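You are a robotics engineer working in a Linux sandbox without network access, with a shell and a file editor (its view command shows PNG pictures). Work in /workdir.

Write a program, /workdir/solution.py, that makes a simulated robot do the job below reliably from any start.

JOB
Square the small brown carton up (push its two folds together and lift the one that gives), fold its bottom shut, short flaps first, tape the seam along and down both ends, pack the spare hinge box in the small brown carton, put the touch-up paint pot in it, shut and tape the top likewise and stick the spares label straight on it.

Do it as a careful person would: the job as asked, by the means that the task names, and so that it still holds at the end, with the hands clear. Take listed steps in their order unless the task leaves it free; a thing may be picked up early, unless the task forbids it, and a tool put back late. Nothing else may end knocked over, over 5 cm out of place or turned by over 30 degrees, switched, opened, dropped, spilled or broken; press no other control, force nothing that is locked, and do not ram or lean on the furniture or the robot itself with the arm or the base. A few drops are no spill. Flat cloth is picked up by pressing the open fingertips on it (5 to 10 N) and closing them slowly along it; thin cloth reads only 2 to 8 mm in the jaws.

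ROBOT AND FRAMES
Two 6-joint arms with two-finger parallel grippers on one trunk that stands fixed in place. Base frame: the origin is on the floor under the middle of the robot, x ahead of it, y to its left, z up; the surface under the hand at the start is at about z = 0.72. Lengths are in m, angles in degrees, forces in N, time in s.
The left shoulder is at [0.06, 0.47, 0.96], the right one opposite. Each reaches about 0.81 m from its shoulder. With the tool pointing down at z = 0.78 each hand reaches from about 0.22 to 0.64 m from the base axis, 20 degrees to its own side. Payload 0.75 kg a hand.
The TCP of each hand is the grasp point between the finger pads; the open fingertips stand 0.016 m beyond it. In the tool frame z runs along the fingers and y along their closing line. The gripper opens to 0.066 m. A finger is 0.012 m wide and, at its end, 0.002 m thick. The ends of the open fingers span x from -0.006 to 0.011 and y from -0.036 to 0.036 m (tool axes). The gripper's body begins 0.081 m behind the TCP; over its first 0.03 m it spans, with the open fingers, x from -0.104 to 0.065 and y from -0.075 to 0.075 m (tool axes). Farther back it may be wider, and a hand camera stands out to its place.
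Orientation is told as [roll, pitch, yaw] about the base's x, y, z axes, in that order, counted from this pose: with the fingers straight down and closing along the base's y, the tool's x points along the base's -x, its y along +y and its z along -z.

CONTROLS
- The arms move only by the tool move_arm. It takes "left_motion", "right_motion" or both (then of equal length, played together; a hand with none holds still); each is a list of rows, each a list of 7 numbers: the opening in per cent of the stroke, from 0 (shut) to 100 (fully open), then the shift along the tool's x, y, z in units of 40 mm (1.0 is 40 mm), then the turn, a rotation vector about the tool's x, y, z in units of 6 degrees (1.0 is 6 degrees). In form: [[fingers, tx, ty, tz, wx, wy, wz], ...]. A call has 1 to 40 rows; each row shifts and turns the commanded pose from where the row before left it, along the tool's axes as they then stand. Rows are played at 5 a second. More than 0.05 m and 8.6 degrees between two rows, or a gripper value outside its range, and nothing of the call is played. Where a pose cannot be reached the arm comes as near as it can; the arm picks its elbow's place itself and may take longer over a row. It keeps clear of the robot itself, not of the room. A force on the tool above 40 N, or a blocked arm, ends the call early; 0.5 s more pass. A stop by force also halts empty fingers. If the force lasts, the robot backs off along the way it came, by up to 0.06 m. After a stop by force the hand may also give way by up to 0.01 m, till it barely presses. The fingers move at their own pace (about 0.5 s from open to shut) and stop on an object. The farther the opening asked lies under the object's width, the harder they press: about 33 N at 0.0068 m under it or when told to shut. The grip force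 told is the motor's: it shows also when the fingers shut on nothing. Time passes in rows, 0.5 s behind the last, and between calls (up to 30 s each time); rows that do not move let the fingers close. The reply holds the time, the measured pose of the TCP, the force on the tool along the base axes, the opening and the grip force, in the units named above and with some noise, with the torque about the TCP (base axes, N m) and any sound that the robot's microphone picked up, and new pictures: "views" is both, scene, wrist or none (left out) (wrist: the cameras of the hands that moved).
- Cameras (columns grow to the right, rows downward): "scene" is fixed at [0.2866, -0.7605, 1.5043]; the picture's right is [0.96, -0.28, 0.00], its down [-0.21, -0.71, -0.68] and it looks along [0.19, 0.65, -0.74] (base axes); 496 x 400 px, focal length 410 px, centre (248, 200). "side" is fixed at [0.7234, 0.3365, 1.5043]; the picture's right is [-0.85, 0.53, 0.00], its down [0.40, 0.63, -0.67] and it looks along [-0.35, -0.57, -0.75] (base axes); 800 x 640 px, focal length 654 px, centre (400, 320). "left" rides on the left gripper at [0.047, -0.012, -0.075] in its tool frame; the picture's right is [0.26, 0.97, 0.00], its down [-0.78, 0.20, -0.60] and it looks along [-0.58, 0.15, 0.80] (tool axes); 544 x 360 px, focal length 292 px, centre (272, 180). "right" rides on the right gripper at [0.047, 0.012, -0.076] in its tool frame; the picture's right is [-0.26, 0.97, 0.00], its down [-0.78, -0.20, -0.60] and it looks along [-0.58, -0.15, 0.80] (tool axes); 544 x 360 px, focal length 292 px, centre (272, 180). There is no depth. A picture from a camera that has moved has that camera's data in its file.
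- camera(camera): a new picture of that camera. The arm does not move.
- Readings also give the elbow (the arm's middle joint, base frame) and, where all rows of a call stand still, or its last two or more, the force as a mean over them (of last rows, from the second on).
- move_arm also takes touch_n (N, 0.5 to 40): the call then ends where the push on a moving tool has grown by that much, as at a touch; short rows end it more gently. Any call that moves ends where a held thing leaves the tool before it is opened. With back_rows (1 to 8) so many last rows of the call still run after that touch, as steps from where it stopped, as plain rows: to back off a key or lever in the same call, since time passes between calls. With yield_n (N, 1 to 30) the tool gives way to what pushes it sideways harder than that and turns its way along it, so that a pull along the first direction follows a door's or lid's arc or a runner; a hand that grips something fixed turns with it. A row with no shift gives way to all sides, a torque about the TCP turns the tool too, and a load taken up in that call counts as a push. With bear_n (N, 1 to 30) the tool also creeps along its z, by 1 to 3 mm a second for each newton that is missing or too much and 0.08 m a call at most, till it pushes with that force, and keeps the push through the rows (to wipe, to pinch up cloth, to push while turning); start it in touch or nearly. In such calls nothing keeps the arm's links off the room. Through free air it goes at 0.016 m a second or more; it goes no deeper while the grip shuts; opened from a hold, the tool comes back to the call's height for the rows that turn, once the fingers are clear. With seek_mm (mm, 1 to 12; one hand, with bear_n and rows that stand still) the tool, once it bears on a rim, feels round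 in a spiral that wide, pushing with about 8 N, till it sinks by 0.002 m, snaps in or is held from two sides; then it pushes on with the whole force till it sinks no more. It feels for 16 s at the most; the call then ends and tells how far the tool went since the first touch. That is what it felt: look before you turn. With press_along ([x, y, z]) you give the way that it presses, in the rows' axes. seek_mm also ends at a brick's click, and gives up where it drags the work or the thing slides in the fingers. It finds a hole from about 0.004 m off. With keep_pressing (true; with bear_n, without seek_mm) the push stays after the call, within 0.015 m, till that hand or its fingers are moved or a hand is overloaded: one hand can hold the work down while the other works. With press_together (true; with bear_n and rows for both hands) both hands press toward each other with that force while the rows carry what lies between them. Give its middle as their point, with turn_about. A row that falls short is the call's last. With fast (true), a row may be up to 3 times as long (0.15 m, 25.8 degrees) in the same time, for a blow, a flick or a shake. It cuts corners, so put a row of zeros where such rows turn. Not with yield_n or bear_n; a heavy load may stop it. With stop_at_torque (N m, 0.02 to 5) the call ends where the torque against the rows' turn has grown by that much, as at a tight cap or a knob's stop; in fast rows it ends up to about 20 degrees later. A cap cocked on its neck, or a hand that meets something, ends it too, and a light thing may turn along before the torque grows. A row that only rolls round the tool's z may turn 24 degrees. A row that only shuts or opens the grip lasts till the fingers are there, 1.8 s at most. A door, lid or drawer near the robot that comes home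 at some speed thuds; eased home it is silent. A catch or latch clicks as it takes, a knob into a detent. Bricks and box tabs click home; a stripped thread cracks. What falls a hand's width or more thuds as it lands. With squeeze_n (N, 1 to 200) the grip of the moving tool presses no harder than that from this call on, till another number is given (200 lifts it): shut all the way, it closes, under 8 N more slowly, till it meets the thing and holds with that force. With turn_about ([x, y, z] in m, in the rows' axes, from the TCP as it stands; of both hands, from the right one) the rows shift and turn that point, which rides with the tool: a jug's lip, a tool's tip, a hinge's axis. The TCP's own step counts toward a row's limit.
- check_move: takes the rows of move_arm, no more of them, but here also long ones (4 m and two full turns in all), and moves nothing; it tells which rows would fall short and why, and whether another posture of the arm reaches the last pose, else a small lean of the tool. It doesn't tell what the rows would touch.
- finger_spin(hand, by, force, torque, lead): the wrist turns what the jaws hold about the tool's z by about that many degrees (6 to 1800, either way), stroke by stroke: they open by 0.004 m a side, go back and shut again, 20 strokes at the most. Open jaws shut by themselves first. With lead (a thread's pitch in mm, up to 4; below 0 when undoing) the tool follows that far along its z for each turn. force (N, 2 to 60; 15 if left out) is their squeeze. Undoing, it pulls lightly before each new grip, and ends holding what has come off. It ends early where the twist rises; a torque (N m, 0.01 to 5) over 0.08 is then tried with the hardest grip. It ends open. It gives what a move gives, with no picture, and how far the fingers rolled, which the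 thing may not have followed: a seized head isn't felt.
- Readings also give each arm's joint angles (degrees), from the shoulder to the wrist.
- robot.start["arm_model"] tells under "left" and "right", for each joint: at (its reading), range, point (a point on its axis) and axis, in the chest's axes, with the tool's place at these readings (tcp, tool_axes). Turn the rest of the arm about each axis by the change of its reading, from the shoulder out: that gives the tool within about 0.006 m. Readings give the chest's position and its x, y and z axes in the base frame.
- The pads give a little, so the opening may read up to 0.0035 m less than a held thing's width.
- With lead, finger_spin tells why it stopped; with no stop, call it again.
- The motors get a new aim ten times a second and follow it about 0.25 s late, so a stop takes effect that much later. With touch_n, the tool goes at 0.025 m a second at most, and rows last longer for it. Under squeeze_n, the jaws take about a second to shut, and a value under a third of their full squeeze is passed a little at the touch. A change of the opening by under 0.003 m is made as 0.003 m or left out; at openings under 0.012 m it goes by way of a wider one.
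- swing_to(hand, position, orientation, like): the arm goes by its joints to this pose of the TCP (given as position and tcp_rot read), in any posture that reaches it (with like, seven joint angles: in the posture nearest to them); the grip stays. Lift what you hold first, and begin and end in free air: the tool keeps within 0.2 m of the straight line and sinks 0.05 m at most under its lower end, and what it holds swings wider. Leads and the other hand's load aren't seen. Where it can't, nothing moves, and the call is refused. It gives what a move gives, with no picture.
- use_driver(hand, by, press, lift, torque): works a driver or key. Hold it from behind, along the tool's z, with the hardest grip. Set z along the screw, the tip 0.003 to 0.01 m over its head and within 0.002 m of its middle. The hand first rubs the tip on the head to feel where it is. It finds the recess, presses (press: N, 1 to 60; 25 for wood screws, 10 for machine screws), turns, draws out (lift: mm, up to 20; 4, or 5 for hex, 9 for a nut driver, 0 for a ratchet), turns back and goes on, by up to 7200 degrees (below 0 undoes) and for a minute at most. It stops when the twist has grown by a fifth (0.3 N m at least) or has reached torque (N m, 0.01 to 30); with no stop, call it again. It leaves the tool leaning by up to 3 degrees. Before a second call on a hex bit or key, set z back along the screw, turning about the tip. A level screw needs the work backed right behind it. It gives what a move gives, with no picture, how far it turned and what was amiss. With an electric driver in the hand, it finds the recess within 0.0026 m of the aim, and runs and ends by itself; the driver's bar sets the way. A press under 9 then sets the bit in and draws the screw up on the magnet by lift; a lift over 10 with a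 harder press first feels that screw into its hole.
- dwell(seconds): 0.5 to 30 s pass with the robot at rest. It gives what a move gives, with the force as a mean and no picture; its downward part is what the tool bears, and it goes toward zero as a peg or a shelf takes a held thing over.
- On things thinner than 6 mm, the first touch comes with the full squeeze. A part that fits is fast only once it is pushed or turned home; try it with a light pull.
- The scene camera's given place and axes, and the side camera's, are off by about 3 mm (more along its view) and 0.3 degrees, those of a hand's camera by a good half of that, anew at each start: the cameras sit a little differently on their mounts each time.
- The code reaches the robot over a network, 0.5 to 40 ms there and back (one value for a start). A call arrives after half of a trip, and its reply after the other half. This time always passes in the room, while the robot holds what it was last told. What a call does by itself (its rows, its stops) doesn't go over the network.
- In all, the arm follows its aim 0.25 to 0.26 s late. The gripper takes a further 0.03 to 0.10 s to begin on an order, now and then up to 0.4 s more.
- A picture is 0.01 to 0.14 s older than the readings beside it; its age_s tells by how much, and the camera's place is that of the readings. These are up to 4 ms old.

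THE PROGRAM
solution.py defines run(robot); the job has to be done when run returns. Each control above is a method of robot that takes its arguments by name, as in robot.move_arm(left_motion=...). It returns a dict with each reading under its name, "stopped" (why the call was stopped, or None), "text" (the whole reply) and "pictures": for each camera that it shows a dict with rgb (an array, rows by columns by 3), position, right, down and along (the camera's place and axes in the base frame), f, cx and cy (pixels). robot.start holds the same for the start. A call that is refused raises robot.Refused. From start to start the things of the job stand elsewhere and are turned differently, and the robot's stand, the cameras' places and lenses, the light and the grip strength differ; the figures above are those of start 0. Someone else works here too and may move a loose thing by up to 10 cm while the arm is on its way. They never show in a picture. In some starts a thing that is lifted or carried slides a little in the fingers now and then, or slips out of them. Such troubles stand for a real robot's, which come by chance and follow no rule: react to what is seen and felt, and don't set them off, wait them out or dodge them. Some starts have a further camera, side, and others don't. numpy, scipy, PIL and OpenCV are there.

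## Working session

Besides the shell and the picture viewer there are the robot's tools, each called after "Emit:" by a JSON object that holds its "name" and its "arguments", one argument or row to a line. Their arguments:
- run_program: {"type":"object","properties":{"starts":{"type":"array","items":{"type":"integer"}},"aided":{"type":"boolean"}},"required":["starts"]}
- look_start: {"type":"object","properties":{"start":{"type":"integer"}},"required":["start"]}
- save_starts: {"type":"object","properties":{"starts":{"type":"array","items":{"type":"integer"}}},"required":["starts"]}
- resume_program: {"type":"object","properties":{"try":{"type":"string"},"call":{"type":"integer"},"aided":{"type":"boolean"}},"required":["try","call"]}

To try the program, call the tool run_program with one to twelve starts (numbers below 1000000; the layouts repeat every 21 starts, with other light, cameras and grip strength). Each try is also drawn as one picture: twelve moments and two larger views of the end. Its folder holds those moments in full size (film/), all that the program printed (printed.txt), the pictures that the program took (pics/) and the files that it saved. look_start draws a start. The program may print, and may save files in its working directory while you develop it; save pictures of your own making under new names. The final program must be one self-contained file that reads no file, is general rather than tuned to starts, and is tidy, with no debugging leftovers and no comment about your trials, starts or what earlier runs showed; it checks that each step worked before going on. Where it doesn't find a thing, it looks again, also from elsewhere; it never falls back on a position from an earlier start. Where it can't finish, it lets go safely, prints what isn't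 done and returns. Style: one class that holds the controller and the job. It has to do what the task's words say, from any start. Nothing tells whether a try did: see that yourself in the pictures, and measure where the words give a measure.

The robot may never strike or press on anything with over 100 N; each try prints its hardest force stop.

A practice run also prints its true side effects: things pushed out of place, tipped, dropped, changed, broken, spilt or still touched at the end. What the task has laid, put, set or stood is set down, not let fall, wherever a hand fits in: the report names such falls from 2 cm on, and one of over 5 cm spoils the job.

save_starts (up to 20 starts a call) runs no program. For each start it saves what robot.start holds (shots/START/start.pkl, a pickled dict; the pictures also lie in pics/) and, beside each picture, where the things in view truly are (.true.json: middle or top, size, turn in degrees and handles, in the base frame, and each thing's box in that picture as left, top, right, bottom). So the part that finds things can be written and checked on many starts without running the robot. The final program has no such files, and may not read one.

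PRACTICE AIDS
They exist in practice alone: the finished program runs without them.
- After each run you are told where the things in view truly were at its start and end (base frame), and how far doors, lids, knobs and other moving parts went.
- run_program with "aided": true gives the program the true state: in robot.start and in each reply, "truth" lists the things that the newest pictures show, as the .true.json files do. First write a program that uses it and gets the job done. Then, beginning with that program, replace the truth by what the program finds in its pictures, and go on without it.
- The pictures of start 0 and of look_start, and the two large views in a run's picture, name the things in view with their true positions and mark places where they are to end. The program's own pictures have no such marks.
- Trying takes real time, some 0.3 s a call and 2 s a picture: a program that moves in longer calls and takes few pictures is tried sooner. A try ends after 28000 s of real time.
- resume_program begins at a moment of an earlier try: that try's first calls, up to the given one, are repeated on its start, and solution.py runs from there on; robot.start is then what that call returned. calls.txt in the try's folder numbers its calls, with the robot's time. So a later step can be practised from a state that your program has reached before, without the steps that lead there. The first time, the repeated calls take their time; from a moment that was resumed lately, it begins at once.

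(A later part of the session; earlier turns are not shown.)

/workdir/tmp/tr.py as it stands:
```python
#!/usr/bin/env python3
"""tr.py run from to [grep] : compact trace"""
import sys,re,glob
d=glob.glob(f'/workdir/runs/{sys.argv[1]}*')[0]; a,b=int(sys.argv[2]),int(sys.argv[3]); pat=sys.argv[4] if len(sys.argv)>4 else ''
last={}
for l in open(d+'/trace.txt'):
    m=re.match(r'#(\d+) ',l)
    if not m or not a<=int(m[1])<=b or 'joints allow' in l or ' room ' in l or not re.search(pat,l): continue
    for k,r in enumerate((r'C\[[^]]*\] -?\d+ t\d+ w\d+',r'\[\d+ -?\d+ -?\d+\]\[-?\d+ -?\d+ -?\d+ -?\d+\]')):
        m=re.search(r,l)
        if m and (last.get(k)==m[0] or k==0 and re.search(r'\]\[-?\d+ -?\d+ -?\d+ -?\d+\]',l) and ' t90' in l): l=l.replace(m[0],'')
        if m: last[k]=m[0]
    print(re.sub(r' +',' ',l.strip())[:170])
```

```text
#597 label -0.4 0.41 [372 -90 -33][90 95 90 94] label[1 44 0] inhand[-163 93 236] y-123.0 t0
The carton is packed, taped and labelled.

start 70031: the program ran to its end; ended at 1047 s after 559 calls; force stops 0; side effects: none; picture: runs/103_start70031/film.png
truly, at the start (base frame, m): small brown carton middle [0.46, -0.055, 0.722], turned -90.0 degrees; spare hinge box middle [0.455, -0.417, 0.741], turned -151.0 degrees; small brown carton inside top [0.415, -0.055, 0.808], turned -90.0 degrees; touch-up paint pot middle [0.59, -0.41, 0.748], turned -90.0 degrees; spares label middle [0.544, 0.16, 0.795], turned -90.0 degrees; small brown carton left bottom flap middle [0.37, -0.02, 0.729], turned to 0.0 degrees (shut 90.0, open 0.0); small brown carton front bottom flap middle [0.366, -0.055, 0.722], turned to 0.0 degrees (shut 90.0, open 0.0); small brown carton left wall middle [0.46, -0.02, 0.729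], turned to 2.0 degrees (shut 90.0, open 0.0); small brown carton right wall middle [0.46, -0.26, 0.725], turned to 2.0 degrees (shut 90.0, open 0.0); small brown carton right bottom flap middle [0.37, -0.26, 0.725], turned to -0.0 degrees (shut 90.0, open 0.0); small brown carton back wall middle [0.46, -0.225, 0.732], turned to 178.0 degrees (shut 90.0, open 0.0); small brown carton back bottom flap middle [0.366, -0.225, 0.732], turned to 0.0 degrees (shut 90.0, open 0.0); small brown carton left top flap middle [0.55, -0.02, 0.729], turned to 0.0 degrees (shut 90.0, open 0.0); small brown carton right top flap middle [0.55, -0.26, 0.725], turned to -0.0 degrees (shut 90.0, open 0.0); small brown carton back top flap middle [0.554, -0.225, 0.732], turned to 0.0 degrees (shut 90.0, open 0.0); small brown carton front top flap middle [0.554, -0.055, 0.722], turned to 0.0 degrees (shut 90.0, open 0.0)
truly, at the end (base frame, m): small brown carton middle [0.342, -0.166, 0.772], turned 146.0 degrees; spare hinge box middle [0.367, -0.123, 0.744], turned -126.0 degrees; small brown carton inside top [0.39, -0.094, 0.728], turned 146.0 degrees; touch-up paint pot middle [0.412, -0.053, 0.751], turned -79.0 degrees; spares label middle [0.412, -0.053, 0.825], turned -123.0 degrees; small brown carton front top flap middle [0.366, -0.13, 0.823], turned to 90.2 degrees (shut 90.0, open 0.0); small brown carton left top flap middle [0.453, -0.138, 0.816], turned to 93.6 degrees (shut 90.0, open 0.0)
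truly, parts that move: small brown carton left bottom flap turns from 90 (shut) to 0 (open) degrees: 0 at the start, 0 to 158.4 on the way, 89.7 at the end; small brown carton front bottom flap turns from 90 (shut) to 0 (open) degrees: 0 at the start, -2.6 to 90.4 on the way, 90 at the end; small brown carton left wall turns from 90 (shut) to 0 (open) degrees: 2 at the start, 2 to 135 on the way, 87.9 at the end; small brown carton right wall turns from 90 (shut) to 0 (open) degrees: 2 at the start, 2 to 135 on the way, 87.9 at the end; small brown carton right bottom flap turns from 90 (shut) to 0 (open) degrees: -0 at the start, -0.4 to 156.5 on the way, 89.7 at the end; small brown carton back wall turns from 90 (shut) to 0 (open) degrees: 178 at the start, 45 to 178 on the way, 92.1 at the end; small brown carton back bottom flap turns from 90 (shut) to 0 (open) degrees: 0 at the start, -1.7 to 90.4 on the way, 90 at the end; small brown carton left top flap turns from 90 (shut) to 0 (open) degrees: 0 at the start, -0.2 to 155.9 on the way, 93.6 at the end
#25 all [2 2 0] box[3 2 1] feeder[3 2 0] gun[4 4 0] leaflet[6 4 0] pot[5 3 0]
#199 gun in hand [-84 -25 -9] 40.1 true [-84 -27 -10] 42.8 roller err [0 0 8]
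#440 gun in hand [-84 -25 -10] 38.7 true [-84 -27 -10] 38.6 roller err [0 -1 -1]
#553 label -0.5 0.35 [388 -92 -34][90 95 90 94] label[-2 46 0] inhand[-184 72 230] y-123.0 t0
The carton is packed, taped and labelled.

start 70032: the program ran to its end; ended at 1058 s after 574 calls; force stops 0; side effects: none; picture: runs/103_start70032/film.png
truly, at the start (base frame, m): small brown carton middle [0.41, -0.105, 0.722], turned -90.0 degrees; spare hinge box middle [0.42, -0.46, 0.741], turned 0.0 degrees; small brown carton inside top [0.365, -0.105, 0.808], turned -90.0 degrees; touch-up paint pot middle [0.54, -0.46, 0.748], turned -90.0 degrees; spares label middle [0.494, 0.11, 0.795], turned -90.0 degrees; small brown carton left bottom flap middle [0.32, -0.07, 0.729], turned to 0.0 degrees (shut 90.0, open 0.0); small brown carton front bottom flap middle [0.316, -0.105, 0.722], turned to 0.0 degrees (shut 90.0, open 0.0); small brown carton left wall middle [0.41, -0.07, 0.729], turned to 2.0 degrees (shut 90.0, open 0.0); small brown carton right wall middle [0.41, -0.31, 0.725], turned to 2.0 degrees (shut 90.0, open 0.0); small brown carton back wall middle [0.41, -0.275, 0.732], turned to 178.0 degrees (shut 90.0, open 0.0); small brown carton right bottom flap middle [0.32, -0.31, 0.725], turned to -0.0 degrees (shut 90.0, open 0.0); small brown carton back bottom flap middle [0.316, -0.275, 0.732], turned to 0.0 degrees (shut 90.0, open 0.0); small brown carton right top flap middle [0.5, -0.31, 0.725], turned to -0.0 degrees (shut 90.0, open 0.0); small brown carton back top flap middle [0.504, -0.275, 0.732], turned to 0.0 degrees (shut 90.0, open 0.0); small brown carton left top flap middle [0.5, -0.07, 0.729], turned to 0.0 degrees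 (shut 90.0, open 0.0); red tape gun middle [0.421, -0.587, 0.749], turned 0.0 degrees
truly, at the end (base frame, m): small brown carton middle [0.339, -0.166, 0.772], turned 146.0 degrees; spare hinge box middle [0.365, -0.129, 0.744], turned -124.0 degrees; small brown carton inside top [0.388, -0.094, 0.728], turned 146.0 degrees; touch-up paint pot middle [0.41, -0.055, 0.751], turned -80.0 degrees; spares label middle [0.409, -0.059, 0.825], turned -125.0 degrees; small brown carton front top flap middle [0.363, -0.13, 0.823], turned to 90.2 degrees (shut 90.0, open 0.0); small brown carton left top flap middle [0.45, -0.138, 0.817], turned to 92.9 degrees (shut 90.0, open 0.0)
truly, parts that move: small brown carton left bottom flap turns from 90 (shut) to 0 (open) degrees: 0 at the start, 0 to 160.8 on the way, 93.5 at the end; small brown carton front bottom flap turns from 90 (shut) to 0 (open) degrees: 0 at the start, -4.6 to 90.5 on the way, 90 at the end; small brown carton left wall turns from 90 (shut) to 0 (open) degrees: 2 at the start, 2 to 135 on the way, 88 at the end; small brown carton right wall turns from 90 (shut) to 0 (open) degrees: 2 at the start, 2 to 135 on the way, 88 at the end; small brown carton back wall turns from 90 (shut) to 0 (open) degrees: 178 at the start, 45 to 178 on the way, 92 at the end; small brown carton right bottom flap turns from 90 (shut) to 0 (open) degrees: -0 at the start, -0 to 158 on the way, 89.7 at the end; small brown carton back bottom flap turns from 90 (shut) to 0 (open) degrees: 0 at the start, -2.3 to 90.4 on the way, 90 at the end; small brown carton right top flap turns from 90 (shut) to 0 (open) degrees: -0 at the start, -0 to 155.9 on the way, 94.3 at the end
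#25 all [-1 -1 0] box[0 -1 0] feeder[0 2 2] gun[0 1 -1] leaflet[1 0 0] pot[-1 -1 0]
#220 gun in hand [-82 -27 -9] 52.6 true [-83 -29 -6] 51.8 roller err [0 0 0]
#459 gun in hand [-83 -27 -8] 51.6 true [-83 -28 -6] 51.5 roller err [0 -1 2]
#568 label 0.0 0.32 [385 -92 -34][90 94 90 93] label[1 41 0] inhand[-195 76 224] y-125.0 t0
The carton is packed, taped and labelled.

start 70033: the program ran to its end; ended at 1030 s after 559 calls; force stops 0; side effects: none; picture: runs/103_start70033/film.png
truly, at the start (base frame, m): small brown carton middle [0.41, -0.105, 0.722], turned -90.0 degrees; spare hinge box middle [0.42, -0.46, 0.741], turned 0.0 degrees; small brown carton inside top [0.365, -0.105, 0.808], turned -90.0 degrees; touch-up paint pot middle [0.54, -0.46, 0.748], turned -90.0 degrees; spares label middle [0.494, 0.11, 0.795], turned -90.0 degrees; small brown carton left bottom flap middle [0.32, -0.07, 0.729], turned to 0.0 degrees (shut 90.0, open 0.0); small brown carton left wall middle [0.41, -0.07, 0.729], turned to 2.0 degrees (shut 90.0, open 0.0); label feeder middle [0.52, 0.11, 0.757], turned -90.0 degrees; small brown carton front bottom flap middle [0.316, -0.105, 0.722], turned to 0.0 degrees (shut 90.0, open 0.0); small brown carton left top flap middle [0.5, -0.07, 0.729], turned to 0.0 degrees (shut 90.0, open 0.0); small brown carton back bottom flap middle [0.316, -0.275, 0.732], turned to 0.0 degrees (shut 90.0, open 0.0); small brown carton front top flap middle [0.504, -0.105, 0.722], turned to 0.0 degrees (shut 90.0, open 0.0); small brown carton back wall middle [0.41, -0.275, 0.732], turned to 178.0 degrees (shut 90.0, open 0.0); small brown carton back top flap middle [0.504, -0.275, 0.732], turned to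 0.0 degrees (shut 90.0, open 0.0); red tape gun middle [0.421, -0.587, 0.749], turned 0.0 degrees
truly, at the end (base frame, m): small brown carton middle [0.338, -0.164, 0.772], turned 146.0 degrees; spare hinge box middle [0.361, -0.119, 0.744], turned -125.0 degrees; small brown carton inside top [0.387, -0.092, 0.728], turned 146.0 degrees; touch-up paint pot middle [0.408, -0.055, 0.751], turned -80.0 degrees; spares label middle [0.406, -0.055, 0.825], turned -124.0 degrees; small brown carton front top flap middle [0.362, -0.128, 0.823], turned to 90.2 degrees (shut 90.0, open 0.0); small brown carton left top flap middle [0.448, -0.136, 0.817], turned to 93.0 degrees (shut 90.0, open 0.0)
truly, parts that move: small brown carton left bottom flap turns from 90 (shut) to 0 (open) degrees: 0 at the start, 0 to 159.4 on the way, 90.4 at the end; small brown carton left wall turns from 90 (shut) to 0 (open) degrees: 2 at the start, 2 to 135 on the way, 87.8 at the end; small brown carton front bottom flap turns from 90 (shut) to 0 (open) degrees: 0 at the start, -1.3 to 90.5 on the way, 90 at the end; small brown carton left top flap turns from 90 (shut) to 0 (open) degrees: 0 at the start, 0 to 158.1 on the way, 93 at the end; small brown carton back bottom flap turns from 90 (shut) to 0 (open) degrees: 0 at the start, -1.5 to 90.5 on the way, 90 at the end; small brown carton front top flap turns from 90 (shut) to 0 (open) degrees: 0 at the start, -0.6 to 90.4 on the way, 90.2 at the end; small brown carton back wall turns from 90 (shut) to 0 (open) degrees: 178 at the start, 45 to 178 on the way, 92.2 at the end; small brown carton back top flap turns from 90 (shut) to 0 (open) degrees: 0 at the start, -1.5 to 90.4 on the way, 90.3 at the end
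#25 all [0 -2 0] box[0 -1 0] feeder[2 -2 0] gun[-1 1 -1] leaflet[2 -1 0] pot[-1 -1 0]
#210 gun in hand [-83 -24 -11] 50.0 true [-84 -25 -8] 50.0 roller err [-1 -2 2]
#450 gun in hand [-81 -24 -10] 51.0 true [-83 -25 -7] 51.0 roller err [-2 -1 3]
#553 label -0.4 0.3 [384 -90 -34][90 92 90 93] label[-2 41 0] inhand[-175 81 232] y-124.0 t0
The carton is packed, taped and labelled.

start 70034: the program ran to its end; ended at 1048 s after 563 calls; force stops 0; side effects: none; picture: runs/103_start70034/film.png
truly, at the start (base frame, m): small brown carton middle [0.41, -0.105, 0.722], turned -90.0 degrees; spare hinge box middle [0.42, -0.46, 0.741], turned 0.0 degrees; small brown carton inside top [0.365, -0.105, 0.808], turned -90.0 degrees; touch-up paint pot middle [0.54, -0.46, 0.748], turned -90.0 degrees; spares label middle [0.494, 0.11, 0.795], turned -90.0 degrees; small brown carton left bottom flap middle [0.32, -0.07, 0.729], turned to 0.0 degrees (shut 90.0, open 0.0); small brown carton front bottom flap middle [0.316, -0.105, 0.722], turned to 0.0 degrees (shut 90.0, open 0.0); small brown carton left wall middle [0.41, -0.07, 0.729], turned to 2.0 degrees (shut 90.0, open 0.0); small brown carton left top flap middle [0.5, -0.07, 0.729], turned to 0.0 degrees (shut 90.0, open 0.0); small brown carton front top flap middle [0.504, -0.105, 0.722], turned to 0.0 degrees (shut 90.0, open 0.0); label feeder middle [0.52, 0.11, 0.757], turned -90.0 degrees; small brown carton back bottom flap middle [0.316, -0.275, 0.732], turned to 0.0 degrees (shut 90.0, open 0.0); small brown carton back wall middle [0.41, -0.275, 0.732], turned to 178.0 degrees (shut 90.0, open 0.0); small brown carton right wall middle [0.41, -0.31, 0.725], turned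 to 2.0 degrees (shut 90.0, open 0.0); small brown carton right bottom flap middle [0.32, -0.31, 0.725], turned to -0.0 degrees (shut 90.0, open 0.0); small brown carton back top flap middle [0.504, -0.275, 0.732], turned to 0.0 degrees (shut 90.0, open 0.0)
truly, at the end (base frame, m): small brown carton middle [0.337, -0.165, 0.772], turned 145.0 degrees; spare hinge box middle [0.362, -0.122, 0.744], turned -125.0 degrees; small brown carton inside top [0.386, -0.094, 0.728], turned 145.0 degrees; touch-up paint pot middle [0.41, -0.055, 0.751], turned -80.0 degrees; spares label middle [0.404, -0.058, 0.825], turned -124.0 degrees; small brown carton front top flap middle [0.361, -0.13, 0.823], turned to 90.1 degrees (shut 90.0, open 0.0); small brown carton left top flap middle [0.448, -0.138, 0.818], turned to 91.0 degrees (shut 90.0, open 0.0)
truly, parts that move: small brown carton left bottom flap turns from 90 (shut) to 0 (open) degrees: 0 at the start, 0 to 160.2 on the way, 92.6 at the end; small brown carton front bottom flap turns from 90 (shut) to 0 (open) degrees: 0 at the start, -2.8 to 90.5 on the way, 90 at the end; small brown carton left wall turns from 90 (shut) to 0 (open) degrees: 2 at the start, 2 to 135 on the way, 87.9 at the end; small brown carton left top flap turns from 90 (shut) to 0 (open) degrees: 0 at the start, 0 to 155.8 on the way, 91 at the end; small brown carton front top flap turns from 90 (shut) to 0 (open) degrees: 0 at the start, -0.4 to 90.3 on the way, 90.1 at the end; small brown carton back bottom flap turns from 90 (shut) to 0 (open) degrees: 0 at the start, -1.5 to 90.4 on the way, 90 at the end; small brown carton back wall turns from 90 (shut) to 0 (open) degrees: 178 at the start, 45 to 178 on the way, 92.1 at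 the end; small brown carton right wall turns from 90 (shut) to 0 (open) degrees: 2 at the start, 2 to 135 on the way, 87.9 at the end
#25 all [-1 0 0] box[0 2 0] feeder[0 2 0] gun[0 3 -1] leaflet[2 2 0] pot[-1 2 0]
#214 gun in hand [-86 -24 -10] 50.6 true [-87 -27 -8] 50.2 roller err [0 -1 1]
#452 gun in hand [-84 -24 -8] 51.8 true [-84 -27 -7] 51.0 roller err [-1 -3 -1]
#557 label 0.9 0.29 [384 -92 -35][90 95 90 91] label[-3 40 0] inhand[-192 65 224] y-124.0 t0
The carton is packed, taped and labelled.

start 70035: the program ran to its end; ended at 1165 s after 643 calls; force stops 0; side effects: none; picture: runs/103_start70035/film.png
truly, at the start (base frame, m): spare hinge box middle [0.418, -0.448, 0.741], turned 14.0 degrees; small brown carton inside top [0.363, -0.11, 0.808], turned -96.0 degrees; touch-up paint pot middle [0.558, -0.436, 0.748], turned -112.0 degrees; spares label middle [0.467, 0.099, 0.795], turned -81.0 degrees; small brown carton back bottom flap middle [0.296, -0.274, 0.732], turned to 0.0 degrees (shut 90.0, open 0.0); small brown carton back wall middle [0.389, -0.284, 0.732], turned to 178.0 degrees (shut 90.0, open 0.0); small brown carton back top flap middle [0.482, -0.294, 0.732], turned to 0.0 degrees (shut 90.0, open 0.0); small brown carton left bottom flap middle [0.322, -0.07, 0.729], turned to 0.0 degrees (shut 90.0, open 0.0); small brown carton front bottom flap middle [0.314, -0.105, 0.722], turned to 0.0 degrees (shut 90.0, open 0.0); small brown carton left wall middle [0.411, -0.08, 0.729], turned to 2.0 degrees (shut 90.0, open 0.0); red tape gun middle [0.461, -0.593, 0.749], turned -10.0 degrees; label feeder middle [0.493, 0.104, 0.757], turned -81.0 degrees; small brown carton front top flap middle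 [0.501, -0.125, 0.722], turned to 0.0 degrees (shut 90.0, open 0.0); small brown carton left top flap middle [0.5, -0.089, 0.729], turned to 0.0 degrees (shut 90.0, open 0.0)
truly, at the end (base frame, m): small brown carton middle [0.35, -0.163, 0.772], turned 144.0 degrees; spare hinge box middle [0.38, -0.123, 0.744], turned -125.0 degrees; small brown carton inside top [0.4, -0.093, 0.728], turned 144.0 degrees; touch-up paint pot middle [0.423, -0.056, 0.751], turned -103.0 degrees; spares label middle [0.423, -0.059, 0.825], turned -125.0 degrees; small brown carton front top flap middle [0.375, -0.128, 0.823], turned to 90.2 degrees (shut 90.0, open 0.0); small brown carton left top flap middle [0.461, -0.138, 0.817], turned to 92.4 degrees (shut 90.0, open 0.0)
truly, parts that move: small brown carton back bottom flap turns from 90 (shut) to 0 (open) degrees: 0 at the start, -2.1 to 90.4 on the way, 90 at the end; small brown carton back wall turns from 90 (shut) to 0 (open) degrees: 178 at the start, 45 to 178 on the way, 92.1 at the end; small brown carton back top flap turns from 90 (shut) to 0 (open) degrees: 0 at the start, -1.6 to 90.4 on the way, 90.3 at the end; small brown carton left bottom flap turns from 90 (shut) to 0 (open) degrees: 0 at the start, 0 to 160.9 on the way, 93.5 at the end; small brown carton front bottom flap turns from 90 (shut) to 0 (open) degrees: 0 at the start, -2.9 to 90.5 on the way, 90 at the end; small brown carton left wall turns from 90 (shut) to 0 (open) degrees: 2 at the start, 2 to 135 on the way, 87.9 at the end; small brown carton front top flap turns from 90 (shut) to 0 (open) degrees: 0 at the start, -0.5 to 90.3 on the way, 90.2 at the end; small brown carton left top flap turns from 90 (shut) to 0 (open) degrees: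 0 at the start, -0.8 to 155.3 on the way, 92.4 at the end
#25 all [3 -1 0] box[3 1 0] feeder[5 1 0] gun[4 1 -1] leaflet[6 3 0] pot[3 1 0]
#281 gun in hand [-86 -27 -8] 52.1 true [-89 -26 -6] 51.7 roller err [-2 1 0]
#533 gun in hand [-82 -26 -11] 50.5 true [-84 -26 -10] 49.6 roller err [-2 0 -1]
#637 label 0.4 0.32 [398 -91 -36][90 92 90 92] label[2 41 0] inhand[-174 78 239] y-125.0 t0
The carton is packed, taped and labelled.

start 70036: the program ran to its end; ended at 1033 s after 574 calls; force stops 0; side effects: none; picture: runs/103_start70036/film.png
truly, at the start (base frame, m): spare hinge box middle [0.399, -0.408, 0.741], turned -171.0 degrees; small brown carton inside top [0.358, 0.013, 0.808], turned -100.0 degrees; touch-up paint pot middle [0.533, -0.387, 0.748], turned -106.0 degrees; spares label middle [0.528, 0.165, 0.795], turned -92.0 degrees; small brown carton back wall middle [0.371, -0.162, 0.732], turned to 178.0 degrees (shut 90.0, open 0.0); small brown carton back bottom flap middle [0.279, -0.145, 0.732], turned to 0.0 degrees (shut 90.0, open 0.0); small brown carton left bottom flap middle [0.32, 0.056, 0.729], turned to 0.0 degrees (shut 90.0, open 0.0); small brown carton back top flap middle [0.464, -0.179, 0.732], turned to 0.0 degrees (shut 90.0, open 0.0); small brown carton front bottom flap middle [0.31, 0.022, 0.722], turned to 0.0 degrees (shut 90.0, open 0.0); small brown carton left wall middle [0.408, 0.04, 0.729], turned to 2.0 degrees (shut 90.0, open 0.0); small brown carton left top flap middle [0.497, 0.024, 0.729], turned to 0.0 degrees (shut 90.0, open 0.0); small brown carton front top flap middle [0.494, -0.012, 0.722], turned to 0.0 degrees (shut 90.0, open 0.0); carton leaflet middle [0.689,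 -0.128, 0.853], turned -88.0 degrees; label feeder middle [0.554, 0.165, 0.757], turned -92.0 degrees
truly, at the end (base frame, m): small brown carton middle [0.328, -0.166, 0.772], turned 147.0 degrees; spare hinge box middle [0.352, -0.124, 0.744], turned 55.0 degrees; small brown carton inside top [0.376, -0.093, 0.728], turned 147.0 degrees; touch-up paint pot middle [0.398, -0.057, 0.751], turned -96.0 degrees; spares label middle [0.394, -0.058, 0.825], turned -123.0 degrees; small brown carton front top flap middle [0.352, -0.13, 0.823], turned to 90.2 degrees (shut 90.0, open 0.0); small brown carton left top flap middle [0.438, -0.136, 0.818], turned to 91.8 degrees (shut 90.0, open 0.0); red tape gun middle [0.434, -0.547, 0.749], turned 9.0 degrees
truly, parts that move: small brown carton back wall turns from 90 (shut) to 0 (open) degrees: 178 at the start, 45 to 178 on the way, 92.2 at the end; small brown carton back bottom flap turns from 90 (shut) to 0 (open) degrees: 0 at the start, -1.9 to 90.5 on the way, 90 at the end; small brown carton left bottom flap turns from 90 (shut) to 0 (open) degrees: 0 at the start, 0 to 160.7 on the way, 93 at the end; small brown carton back top flap turns from 90 (shut) to 0 (open) degrees: 0 at the start, -0.4 to 90.4 on the way, 90.4 at the end; small brown carton front bottom flap turns from 90 (shut) to 0 (open) degrees: 0 at the start, -6 to 90.5 on the way, 90 at the end; small brown carton left wall turns from 90 (shut) to 0 (open) degrees: 2 at the start, 2 to 135 on the way, 87.8 at the end; small brown carton left top flap turns from 90 (shut) to 0 (open) degrees: 0 at the start, 0 to 156.1 on the way, 91.8 at the end; small brown carton front top flap turns from 90 (shut) to 0 (open) degrees: 0 at the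 start, -0.7 to 90.3 on the way, 90.2 at the end
#25 all [1 4 0] box[2 1 2] feeder[0 1 -1] gun[2 4 -1] leaflet[2 3 0] pot[1 3 0]
#214 gun in hand [-83 -25 -9] 51.1 true [-83 -26 -9] 51.3 roller err [0 -1 1]
#459 gun in hand [-82 -25 -9] 51.6 true [-83 -26 -10] 50.5 roller err [0 -1 -5]
#568 label -1.0 0.37 [373 -92 -33][90 94 90 92] label[-1 40 0] inhand[-183 75 231] y-123.0 t0
The carton is packed, taped and labelled.

start 70037: the program ran to its end; ended at 1126 s after 615 calls; force stops 0; side effects: none; picture: runs/103_start70037/film.png
truly, at the start (base frame, m): small brown carton middle [0.425, -0.112, 0.722], turned -84.0 degrees; spare hinge box middle [0.476, -0.432, 0.741], turned 1.0 degrees; small brown carton inside top [0.38, -0.116, 0.808], turned -84.0 degrees; touch-up paint pot middle [0.567, -0.426, 0.748], turned -100.0 degrees; spares label middle [0.535, 0.168, 0.795], turned -101.0 degrees; small brown carton back bottom flap middle [0.349, -0.291, 0.732], turned to 0.0 degrees (shut 90.0, open 0.0); small brown carton back wall middle [0.442, -0.281, 0.732], turned to 178.0 degrees (shut 90.0, open 0.0); small brown carton left bottom flap middle [0.332, -0.086, 0.729], turned to 0.0 degrees (shut 90.0, open 0.0); small brown carton back top flap middle [0.536, -0.271, 0.732], turned to 0.0 degrees (shut 90.0, open 0.0); small brown carton left wall middle [0.421, -0.077, 0.729], turned to 2.0 degrees (shut 90.0, open 0.0); small brown carton front bottom flap middle [0.331, -0.122, 0.722], turned to 0.0 degrees (shut 90.0, open 0.0); small brown carton left top flap middle [0.511, -0.068, 0.729], turned to 0.0 degrees (shut 90.0, open 0.0); label feeder middle [0.56, 0.163, 0.757], turned -101.0 degrees; red tape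 gun middle [0.573, -0.568, 0.749], turned 1.0 degrees; small brown carton front top flap middle [0.518, -0.102, 0.722], turned to 0.0 degrees (shut 90.0, open 0.0); orange t-shirt middle [0.427, -0.747, 0.764], its own corners (two of the hem, then the upper outer ends) [[0.333, -0.755, 0.723], [0.437, -0.729, 0.722], [0.346, -0.876, 0.732], [0.358, -0.688, 0.721]], the middle of its top edge [0.537, -0.779, 0.725], 12% lying open
truly, at the end (base frame, m): small brown carton middle [0.348, -0.172, 0.772], turned 148.0 degrees; spare hinge box middle [0.372, -0.126, 0.744], turned -123.0 degrees; small brown carton inside top [0.394, -0.099, 0.728], turned 148.0 degrees; touch-up paint pot middle [0.41, -0.061, 0.751], turned -87.0 degrees; spares label middle [0.414, -0.06, 0.825], turned -122.0 degrees; small brown carton front top flap middle [0.37, -0.135, 0.823], turned to 90.2 degrees (shut 90.0, open 0.0); small brown carton left top flap middle [0.457, -0.14, 0.816], turned to 93.6 degrees (shut 90.0, open 0.0)
truly, parts that move: small brown carton back bottom flap turns from 90 (shut) to 0 (open) degrees: 0 at the start, -2.3 to 90.4 on the way, 90 at the end; small brown carton back wall turns from 90 (shut) to 0 (open) degrees: 178 at the start, 45 to 178 on the way, 92.1 at the end; small brown carton left bottom flap turns from 90 (shut) to 0 (open) degrees: 0 at the start, 0 to 159.7 on the way, 93.1 at the end; small brown carton back top flap turns from 90 (shut) to 0 (open) degrees: 0 at the start, -1.8 to 90.4 on the way, 90.4 at the end; small brown carton left wall turns from 90 (shut) to 0 (open) degrees: 2 at the start, 2 to 135 on the way, 87.9 at the end; small brown carton front bottom flap turns from 90 (shut) to 0 (open) degrees: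 0 at the start, -2.6 to 90.5 on the way, 90 at the end; small brown carton left top flap turns from 90 (shut) to 0 (open) degrees: 0 at the start, 0 to 156.2 on the way, 93.6 at the end; small brown carton front top flap turns from 90 (shut) to 0 (open) degrees: 0 at the start, -0.9 to 90.4 on the way, 90.2 at the end
#25 all [2 -2 0] box[2 0 -1] feeder[2 -1 -1] gun[3 1 0] leaflet[4 0 0] pot[2 -1 0]
#238 gun in hand [-85 -27 -7] 38.7 true [-84 -28 -7] 38.6 roller err [1 -2 -1]
#470 STOP grasp_gun:1848 stopped in row 5 (right hand): the held thing left the tool; the commanded pose is now the
Taking the gun again: the gun has slipped out of the fingers.
#501 gun in hand [-84 -26 -10] 38.8 true [-84 -27 -8] 40.8 roller err [0 0 8]
#609 label -0.2 0.38 [391 -96 -32][90 93 90 94] label[0 43 0] inhand[-178 60 234] y-122.0 t0
The carton is packed, taped and labelled.

start 70038: the program ran to its end; ended at 1235 s after 708 calls; force stops 0; side effects: none; picture: runs/103_start70038/film.png
truly, at the start (base frame, m): small brown carton middle [0.468, -0.068, 0.722], turned -88.0 degrees; spare hinge box middle [0.443, -0.416, 0.741], turned -30.0 degrees; small brown carton inside top [0.423, -0.069, 0.808], turned -88.0 degrees; touch-up paint pot middle [0.592, -0.429, 0.748], turned -98.0 degrees; spares label middle [0.524, 0.15, 0.795], turned -95.0 degrees; small brown carton left bottom flap middle [0.377, -0.035, 0.729], turned to 0.0 degrees (shut 90.0, open 0.0); small brown carton front bottom flap middle [0.374, -0.071, 0.722], turned to 0.0 degrees (shut 90.0, open 0.0); small brown carton left wall middle [0.467, -0.032, 0.729], turned to 2.0 degrees (shut 90.0, open 0.0); label feeder middle [0.55, 0.148, 0.757], turned -95.0 degrees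; red tape gun middle [0.434, -0.54, 0.749], turned 1.0 degrees; small brown carton left top flap middle [0.557, -0.03, 0.729], turned to 0.0 degrees (shut 90.0, open 0.0); small brown carton back wall middle [0.473, -0.237, 0.732], turned to 178.0 degrees (shut 90.0, open 0.0); small brown carton back bottom flap middle [0.379, -0.24, 0.732], turned to 0.0 degrees (shut 90.0, open 0.0); small brown carton front top flap middle [0.562, -0.065, 0.722], turned to 0.0 degrees (shut 90.0, open 0.0); small brown carton right top flap middle [0.564, -0.27, 0.725], turned to -0.0 degrees (shut 90.0, open 0.0); small brown carton back top flap middle [0.567, -0.234, 0.732], turned to 0.0 degrees (shut 90.0, open 0.0)
truly, at the end (base frame, m): small brown carton middle [0.336, -0.164, 0.772], turned 145.0 degrees; spare hinge box middle [0.362, -0.123, 0.744], turned -125.0 degrees; small brown carton inside top [0.386, -0.093, 0.728], turned 145.0 degrees; touch-up paint pot middle [0.409, -0.054, 0.751], turned -89.0 degrees; spares label middle [0.406, -0.055, 0.825], turned -125.0 degrees; red tape gun middle [0.436, -0.536, 0.774], turned 77.0 degrees; small brown carton front top flap middle [0.361, -0.129, 0.823], turned to 90.2 degrees (shut 90.0, open 0.0)
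truly, parts that move: small brown carton left bottom flap turns from 90 (shut) to 0 (open) degrees: 0 at the start, -0.8 to 159.9 on the way, 92.4 at the end; small brown carton front bottom flap turns from 90 (shut) to 0 (open) degrees: 0 at the start, -4.8 to 90.5 on the way, 90 at the end; small brown carton left wall turns from 90 (shut) to 0 (open) degrees: 2 at the start, 2 to 135 on the way, 87.8 at the end; small brown carton left top flap turns from 90 (shut) to 0 (open) degrees: 0 at the start, 0 to 155.1 on the way, 93 at the end; small brown carton back wall turns from 90 (shut) to 0 (open) degrees: 178 at the start, 45 to 178 on the way, 92.2 at the end; small brown carton back bottom flap turns from 90 (shut) to 0 (open) degrees: 0 at the start, -2.7 to 90.5 on the way, 90 at the end; small brown carton front top flap turns from 90 (shut) to 0 (open) degrees: 0 at the start, -1.7 to 90.4 on the way, 90.2 at the end; small brown carton right top flap turns from 90 (shut) to 0 (open) degrees: -0 at the start, -0 to 157.2 on the way, 95.8 at the end
#25 all [2 -2 0] box[1 0 0] feeder[5 -2 -1] gun[0 0 -1] leaflet[4 -2 0] pot[1 -1 0]
#200 gun in hand [-85 -25 -7] 51.0 true [-86 -23 -8] 50.9 roller err [-1 2 -1]
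#437 gun in hand [-84 -25 -5] 52.0 true [-84 -23 -4] 52.9 roller err [0 0 4]
#469 STOP put_back:1885 stopped in row 39 (right hand): the held thing left the tool; the commanded pose is now th
#469 TEXT put_back:1885 heard: thud
#469 RECOVER ['shut_and_tape:2045', 'put_back:1885', 'travel:1123', 'take_route:1110', 'play:2395', 'play:998', 'take_stop:827'] C[338 -161 772] 145 t90 w88
Mishap: the gun has slipped out of the fingers.
#549 label 0.0 0.38 [383 -91 -35][90 96 90 93] label[-2 43 0] inhand[-166 70 239] y-125.0 t0
#554 thing grasp_gun:1833 find:1301 gun 3 4 err[46 93 -77] t90
#567 thing grasp_gun:1833 find:1301 gun 11 4 err[46 93 -77] t90
#567 RECOVER ['tidy_gun:1896', 'grasp_gun:1833', 'find:1303'] C[336 -164 772] 145 t90 w88
Mishap: the gun is not to be seen.
#581 thing grasp_gun:1833 find:1301 gun 3 5 err[46 93 -77] t90
#594 thing grasp_gun:1833 find:1301 gun 11 4 err[46 93 -77] t90
#594 RECOVER ['tidy_gun:1896', 'grasp_gun:1833', 'find:1303'] C[336 -164 772] 145 t90 w88
Mishap: the gun is not to be seen.
#608 thing grasp_gun:1833 find:1301 gun 3 3 err[46 93 -77] t90
#621 thing grasp_gun:1833 find:1301 gun 11 4 err[46 93 -77] t90
#621 RECOVER ['tidy_gun:1896', 'grasp_gun:1833', 'find:1303'] C[336 -164 772] 145 t90 w88
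Mishap: the gun is not to be seen.
#635 thing grasp_gun:1833 find:1301 gun 3 4 err[46 93 -77] t90
#648 thing grasp_gun:1833 find:1301 gun 11 4 err[46 93 -77] t90
#648 RECOVER ['tidy_gun:1896', 'grasp_gun:1833', 'find:1303'] C[336 -164 772] 145 t90 w88
Mishap: the gun is not to be seen.
#662 thing grasp_gun:1833 find:1301 gun 3 2 err[46 93 -77] t90
#675 thing grasp_gun:1833 find:1301 gun 11 4 err[46 93 -77] t90
#675 RECOVER ['tidy_gun:1896', 'grasp_gun:1833', 'find:1303'] C[336 -164 772] 145 t90 w88
Mishap: the gun is not to be seen.
#689 thing grasp_gun:1833 find:1301 gun 3 3 err[46 93 -77] t90
#702 thing grasp_gun:1833 find:1301 gun 11 4 err[46 93 -77] t90
#702 RECOVER ['tidy_gun:1896', 'grasp_gun:1833', 'find:1303'] C[336 -164 772] 145 t90 w88
Mishap: the gun is not to be seen.
Giving up: one step has failed too often.
Not done: putting the tape gun back.

start 70039: the program ran to its end; ended at 1015 s after 555 calls; force stops 0; side effects: none; picture: runs/103_start70039/film.png
truly, at the start (base frame, m): small brown carton middle [0.385, -0.038, 0.722], turned -92.0 degrees; spare hinge box middle [0.443, -0.416, 0.741], turned 110.0 degrees; small brown carton inside top [0.34, -0.036, 0.808], turned -92.0 degrees; touch-up paint pot middle [0.538, -0.431, 0.748], turned -97.0 degrees; spares label middle [0.533, 0.148, 0.795], turned -72.0 degrees; small brown carton left wall middle [0.386, -0.003, 0.729], turned to 2.0 degrees (shut 90.0, open 0.0); small brown carton left bottom flap middle [0.296, 0.001, 0.729], turned to 0.0 degrees (shut 90.0, open 0.0); small brown carton front bottom flap middle [0.291, -0.034, 0.722], turned to 0.0 degrees (shut 90.0, open 0.0); small brown carton left top flap middle [0.476, -0.006, 0.729],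 turned to 0.0 degrees (shut 90.0, open 0.0); small brown carton front top flap middle [0.478, -0.041, 0.722], turned to 0.0 degrees (shut 90.0, open 0.0); small brown carton back wall middle [0.378, -0.208, 0.732], turned to 178.0 degrees (shut 90.0, open 0.0); small brown carton back bottom flap middle [0.285, -0.204, 0.732], turned to 0.0 degrees (shut 90.0, open 0.0); label feeder middle [0.558, 0.156, 0.757], turned -72.0 degrees; small brown carton back top flap middle [0.472, -0.211, 0.732], turned to 0.0 degrees (shut 90.0, open 0.0)
truly, at the end (base frame, m): small brown carton middle [0.346, -0.165, 0.772], turned 147.0 degrees; spare hinge box middle [0.369, -0.125, 0.744], turned 57.0 degrees; small brown carton inside top [0.393, -0.092, 0.728], turned 147.0 degrees; touch-up paint pot middle [0.415, -0.053, 0.751], turned -85.0 degrees; spares label middle [0.415, -0.055, 0.825], turned -122.0 degrees; small brown carton front top flap middle [0.369, -0.129, 0.823], turned to 90.2 degrees (shut 90.0, open 0.0); small brown carton left top flap middle [0.456, -0.134, 0.817], turned to 93.1 degrees (shut 90.0, open 0.0)
truly, parts that move: small brown carton left wall turns from 90 (shut) to 0 (open) degrees: 2 at the start, 2 to 135 on the way, 87.8 at the end; small brown carton left bottom flap turns from 90 (shut) to 0 (open) degrees: 0 at the start, 0 to 161.4 on the way, 92 at the end; small brown carton front bottom flap turns from 90 (shut) to 0 (open) degrees: 0 at the start, -1.5 to 90.4 on the way, 90 at the end; small brown carton left top flap turns from 90 (shut) to 0 (open) degrees: 0 at the start, 0 to 155.6 on the way, 93.1 at the end; small brown carton front top flap turns from 90 (shut) to 0 (open) degrees: 0 at the start, -0.3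 to 90.4 on the way, 90.2 at the end; small brown carton back wall turns from 90 (shut) to 0 (open) degrees: 178 at the start, 45 to 178 on the way, 92.2 at the end; small brown carton back bottom flap turns from 90 (shut) to 0 (open) degrees: 0 at the start, -0.5 to 90.4 on the way, 90 at the end; small brown carton back top flap turns from 90 (shut) to 0 (open) degrees: 0 at the start, -1.7 to 90.4 on the way, 90.4 at the end
#25 all [-1 1 0] box[2 1 1] feeder[1 3 0] gun[2 2 0] leaflet[2 3 0] pot[0 1 0]
#200 gun in hand [-82 -25 -7] 51.7 true [-82 -26 -6] 51.3 roller err [0 -1 0]
#439 gun in hand [-81 -25 -5] 53.4 true [-83 -25 -3] 54.2 roller err [-2 -3 5]
#549 label 0.9 0.32 [390 -90 -33][90 95 90 93] label[2 43 0] inhand[-184 86 228] y-122.0 t0
The carton is packed, taped and labelled.
```

```bash
cd /workdir && cp old/final_101.py solution.py; python3 tmp/tr.py 103_start70038 462 472 | cut -c1-200; ls runs/103_start70038 runs/103_start70038/film; ls runs/103_start70038/pics | tail -30 | tr '\n' ' '
```

```text
#462 tape_near_end:1987 R[-10 1 -3][2 -12 -3] [385 -90 -35][90 96 90 93] roller[-147 0 -12] GAM52 m[-149 0 -14] F-1.9 Z-0.4/3 B35
#463 TEXT tape_near_end:1995 heard: rip
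#463 tape_near_end:1995 R[-2 -2 -1][-5 8 -4] [386 -90 -35][90 96 90 93] roller[-138 -1 -12] GAM52 m[-134 0 -6] F-6.4 Z0.2/-0 B36
#464 TEXT tape_near_end:1997 heard: rip
#464 tape_near_end:1997 R[-2 -3 2][-5 4 1] roller[-136 -1 -29] GAM52 m[-133 -1 -25] F-6.3 Z2.8/2 B35
#465 TEXT tape_near_end:2002 heard: rip
#465 tape_near_end:2002 R[-2 -3 1][-6 4 1] roller[-138 2 -51] GAM53 m[-133 -1 -45] F-6.3 Z2.9/2 B35
#466 TEXT tape_near_end:2004 heard: snap, rip
#466 tape_near_end:2004 R[1 -5 -2][-6 15 -8] roller[-138 1 -56] GAM53 m[-126 -3 -47] F-5.6 Z2.6/0 B46
#467 TEXT tape_near_end:2007 heard: snap
#467 tape_near_end:2007 R[1 -1 -1][0 6 -8] roller[-192 7 75] GAM52 m[-180 5 80] F-0.1 Z1.0/-0 B64
#468 tape_near_end:2009 L[0 0 -4][2 -1 -4] [385 -88 -34][90 96 90 93] roller[-191 9 77] GAM53 m[-181 5 82] F-0.1 Z1.0/-0 B65
#469 STOP put_back:1885 stopped in row 39 (right hand): the held thing left the tool; the commanded pose is now th
#469 TEXT put_back:1885 heard: thud
#469 put_back:1885 R[9 14 21][1 -1 0] roller[312 -198 -10] GAM9 m[316 -100 128] F-7.2 Z-6.1/-0 B-9
#469 RECOVER ['shut_and_tape:2045', 'put_back:1885', 'travel:1123', 'take_route:1110', 'play:2395', 'play:998', 'take_stop:827']
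#470 stay:1027 L[1 -1 2][0 -2 -5]
#471 stay:1027 R[2 0 3][0 0 -3]
#472 recover:2289 L[0 0 9][7 -9 2]
runs/103_start70038:
calls.txt
film
film.png
pics
printed.txt
shots.pkl
solution.py
states.pkl
trace.txt

runs/103_start70038/film:
00_0s.png
01_181s.png
02_466s.png
03_742s.png
04_944s.png
05_1022s.png
06_1064s.png
07_1121s.png
08_1159s.png
09_1178s.png
10_1204s.png
11_1235s.png
718_right.json 718_right.png 725_left.json 725_left.png 726_right.json 726_right.png 727_scene.json 727_scene.png 729_right.json 729_right.png 730_scene.json 730_scene.png 732_right.json 732_right.png 733_scene.json 733_scene.png 735_right.json 735_right.png 737_right.json 737_right.png 738_scene.json 738_scene.png 740_right.json 740_right.png 742_right.json 742_right.png 743_scene.json 743_scene.png 745_right.json 745_right.png 
```

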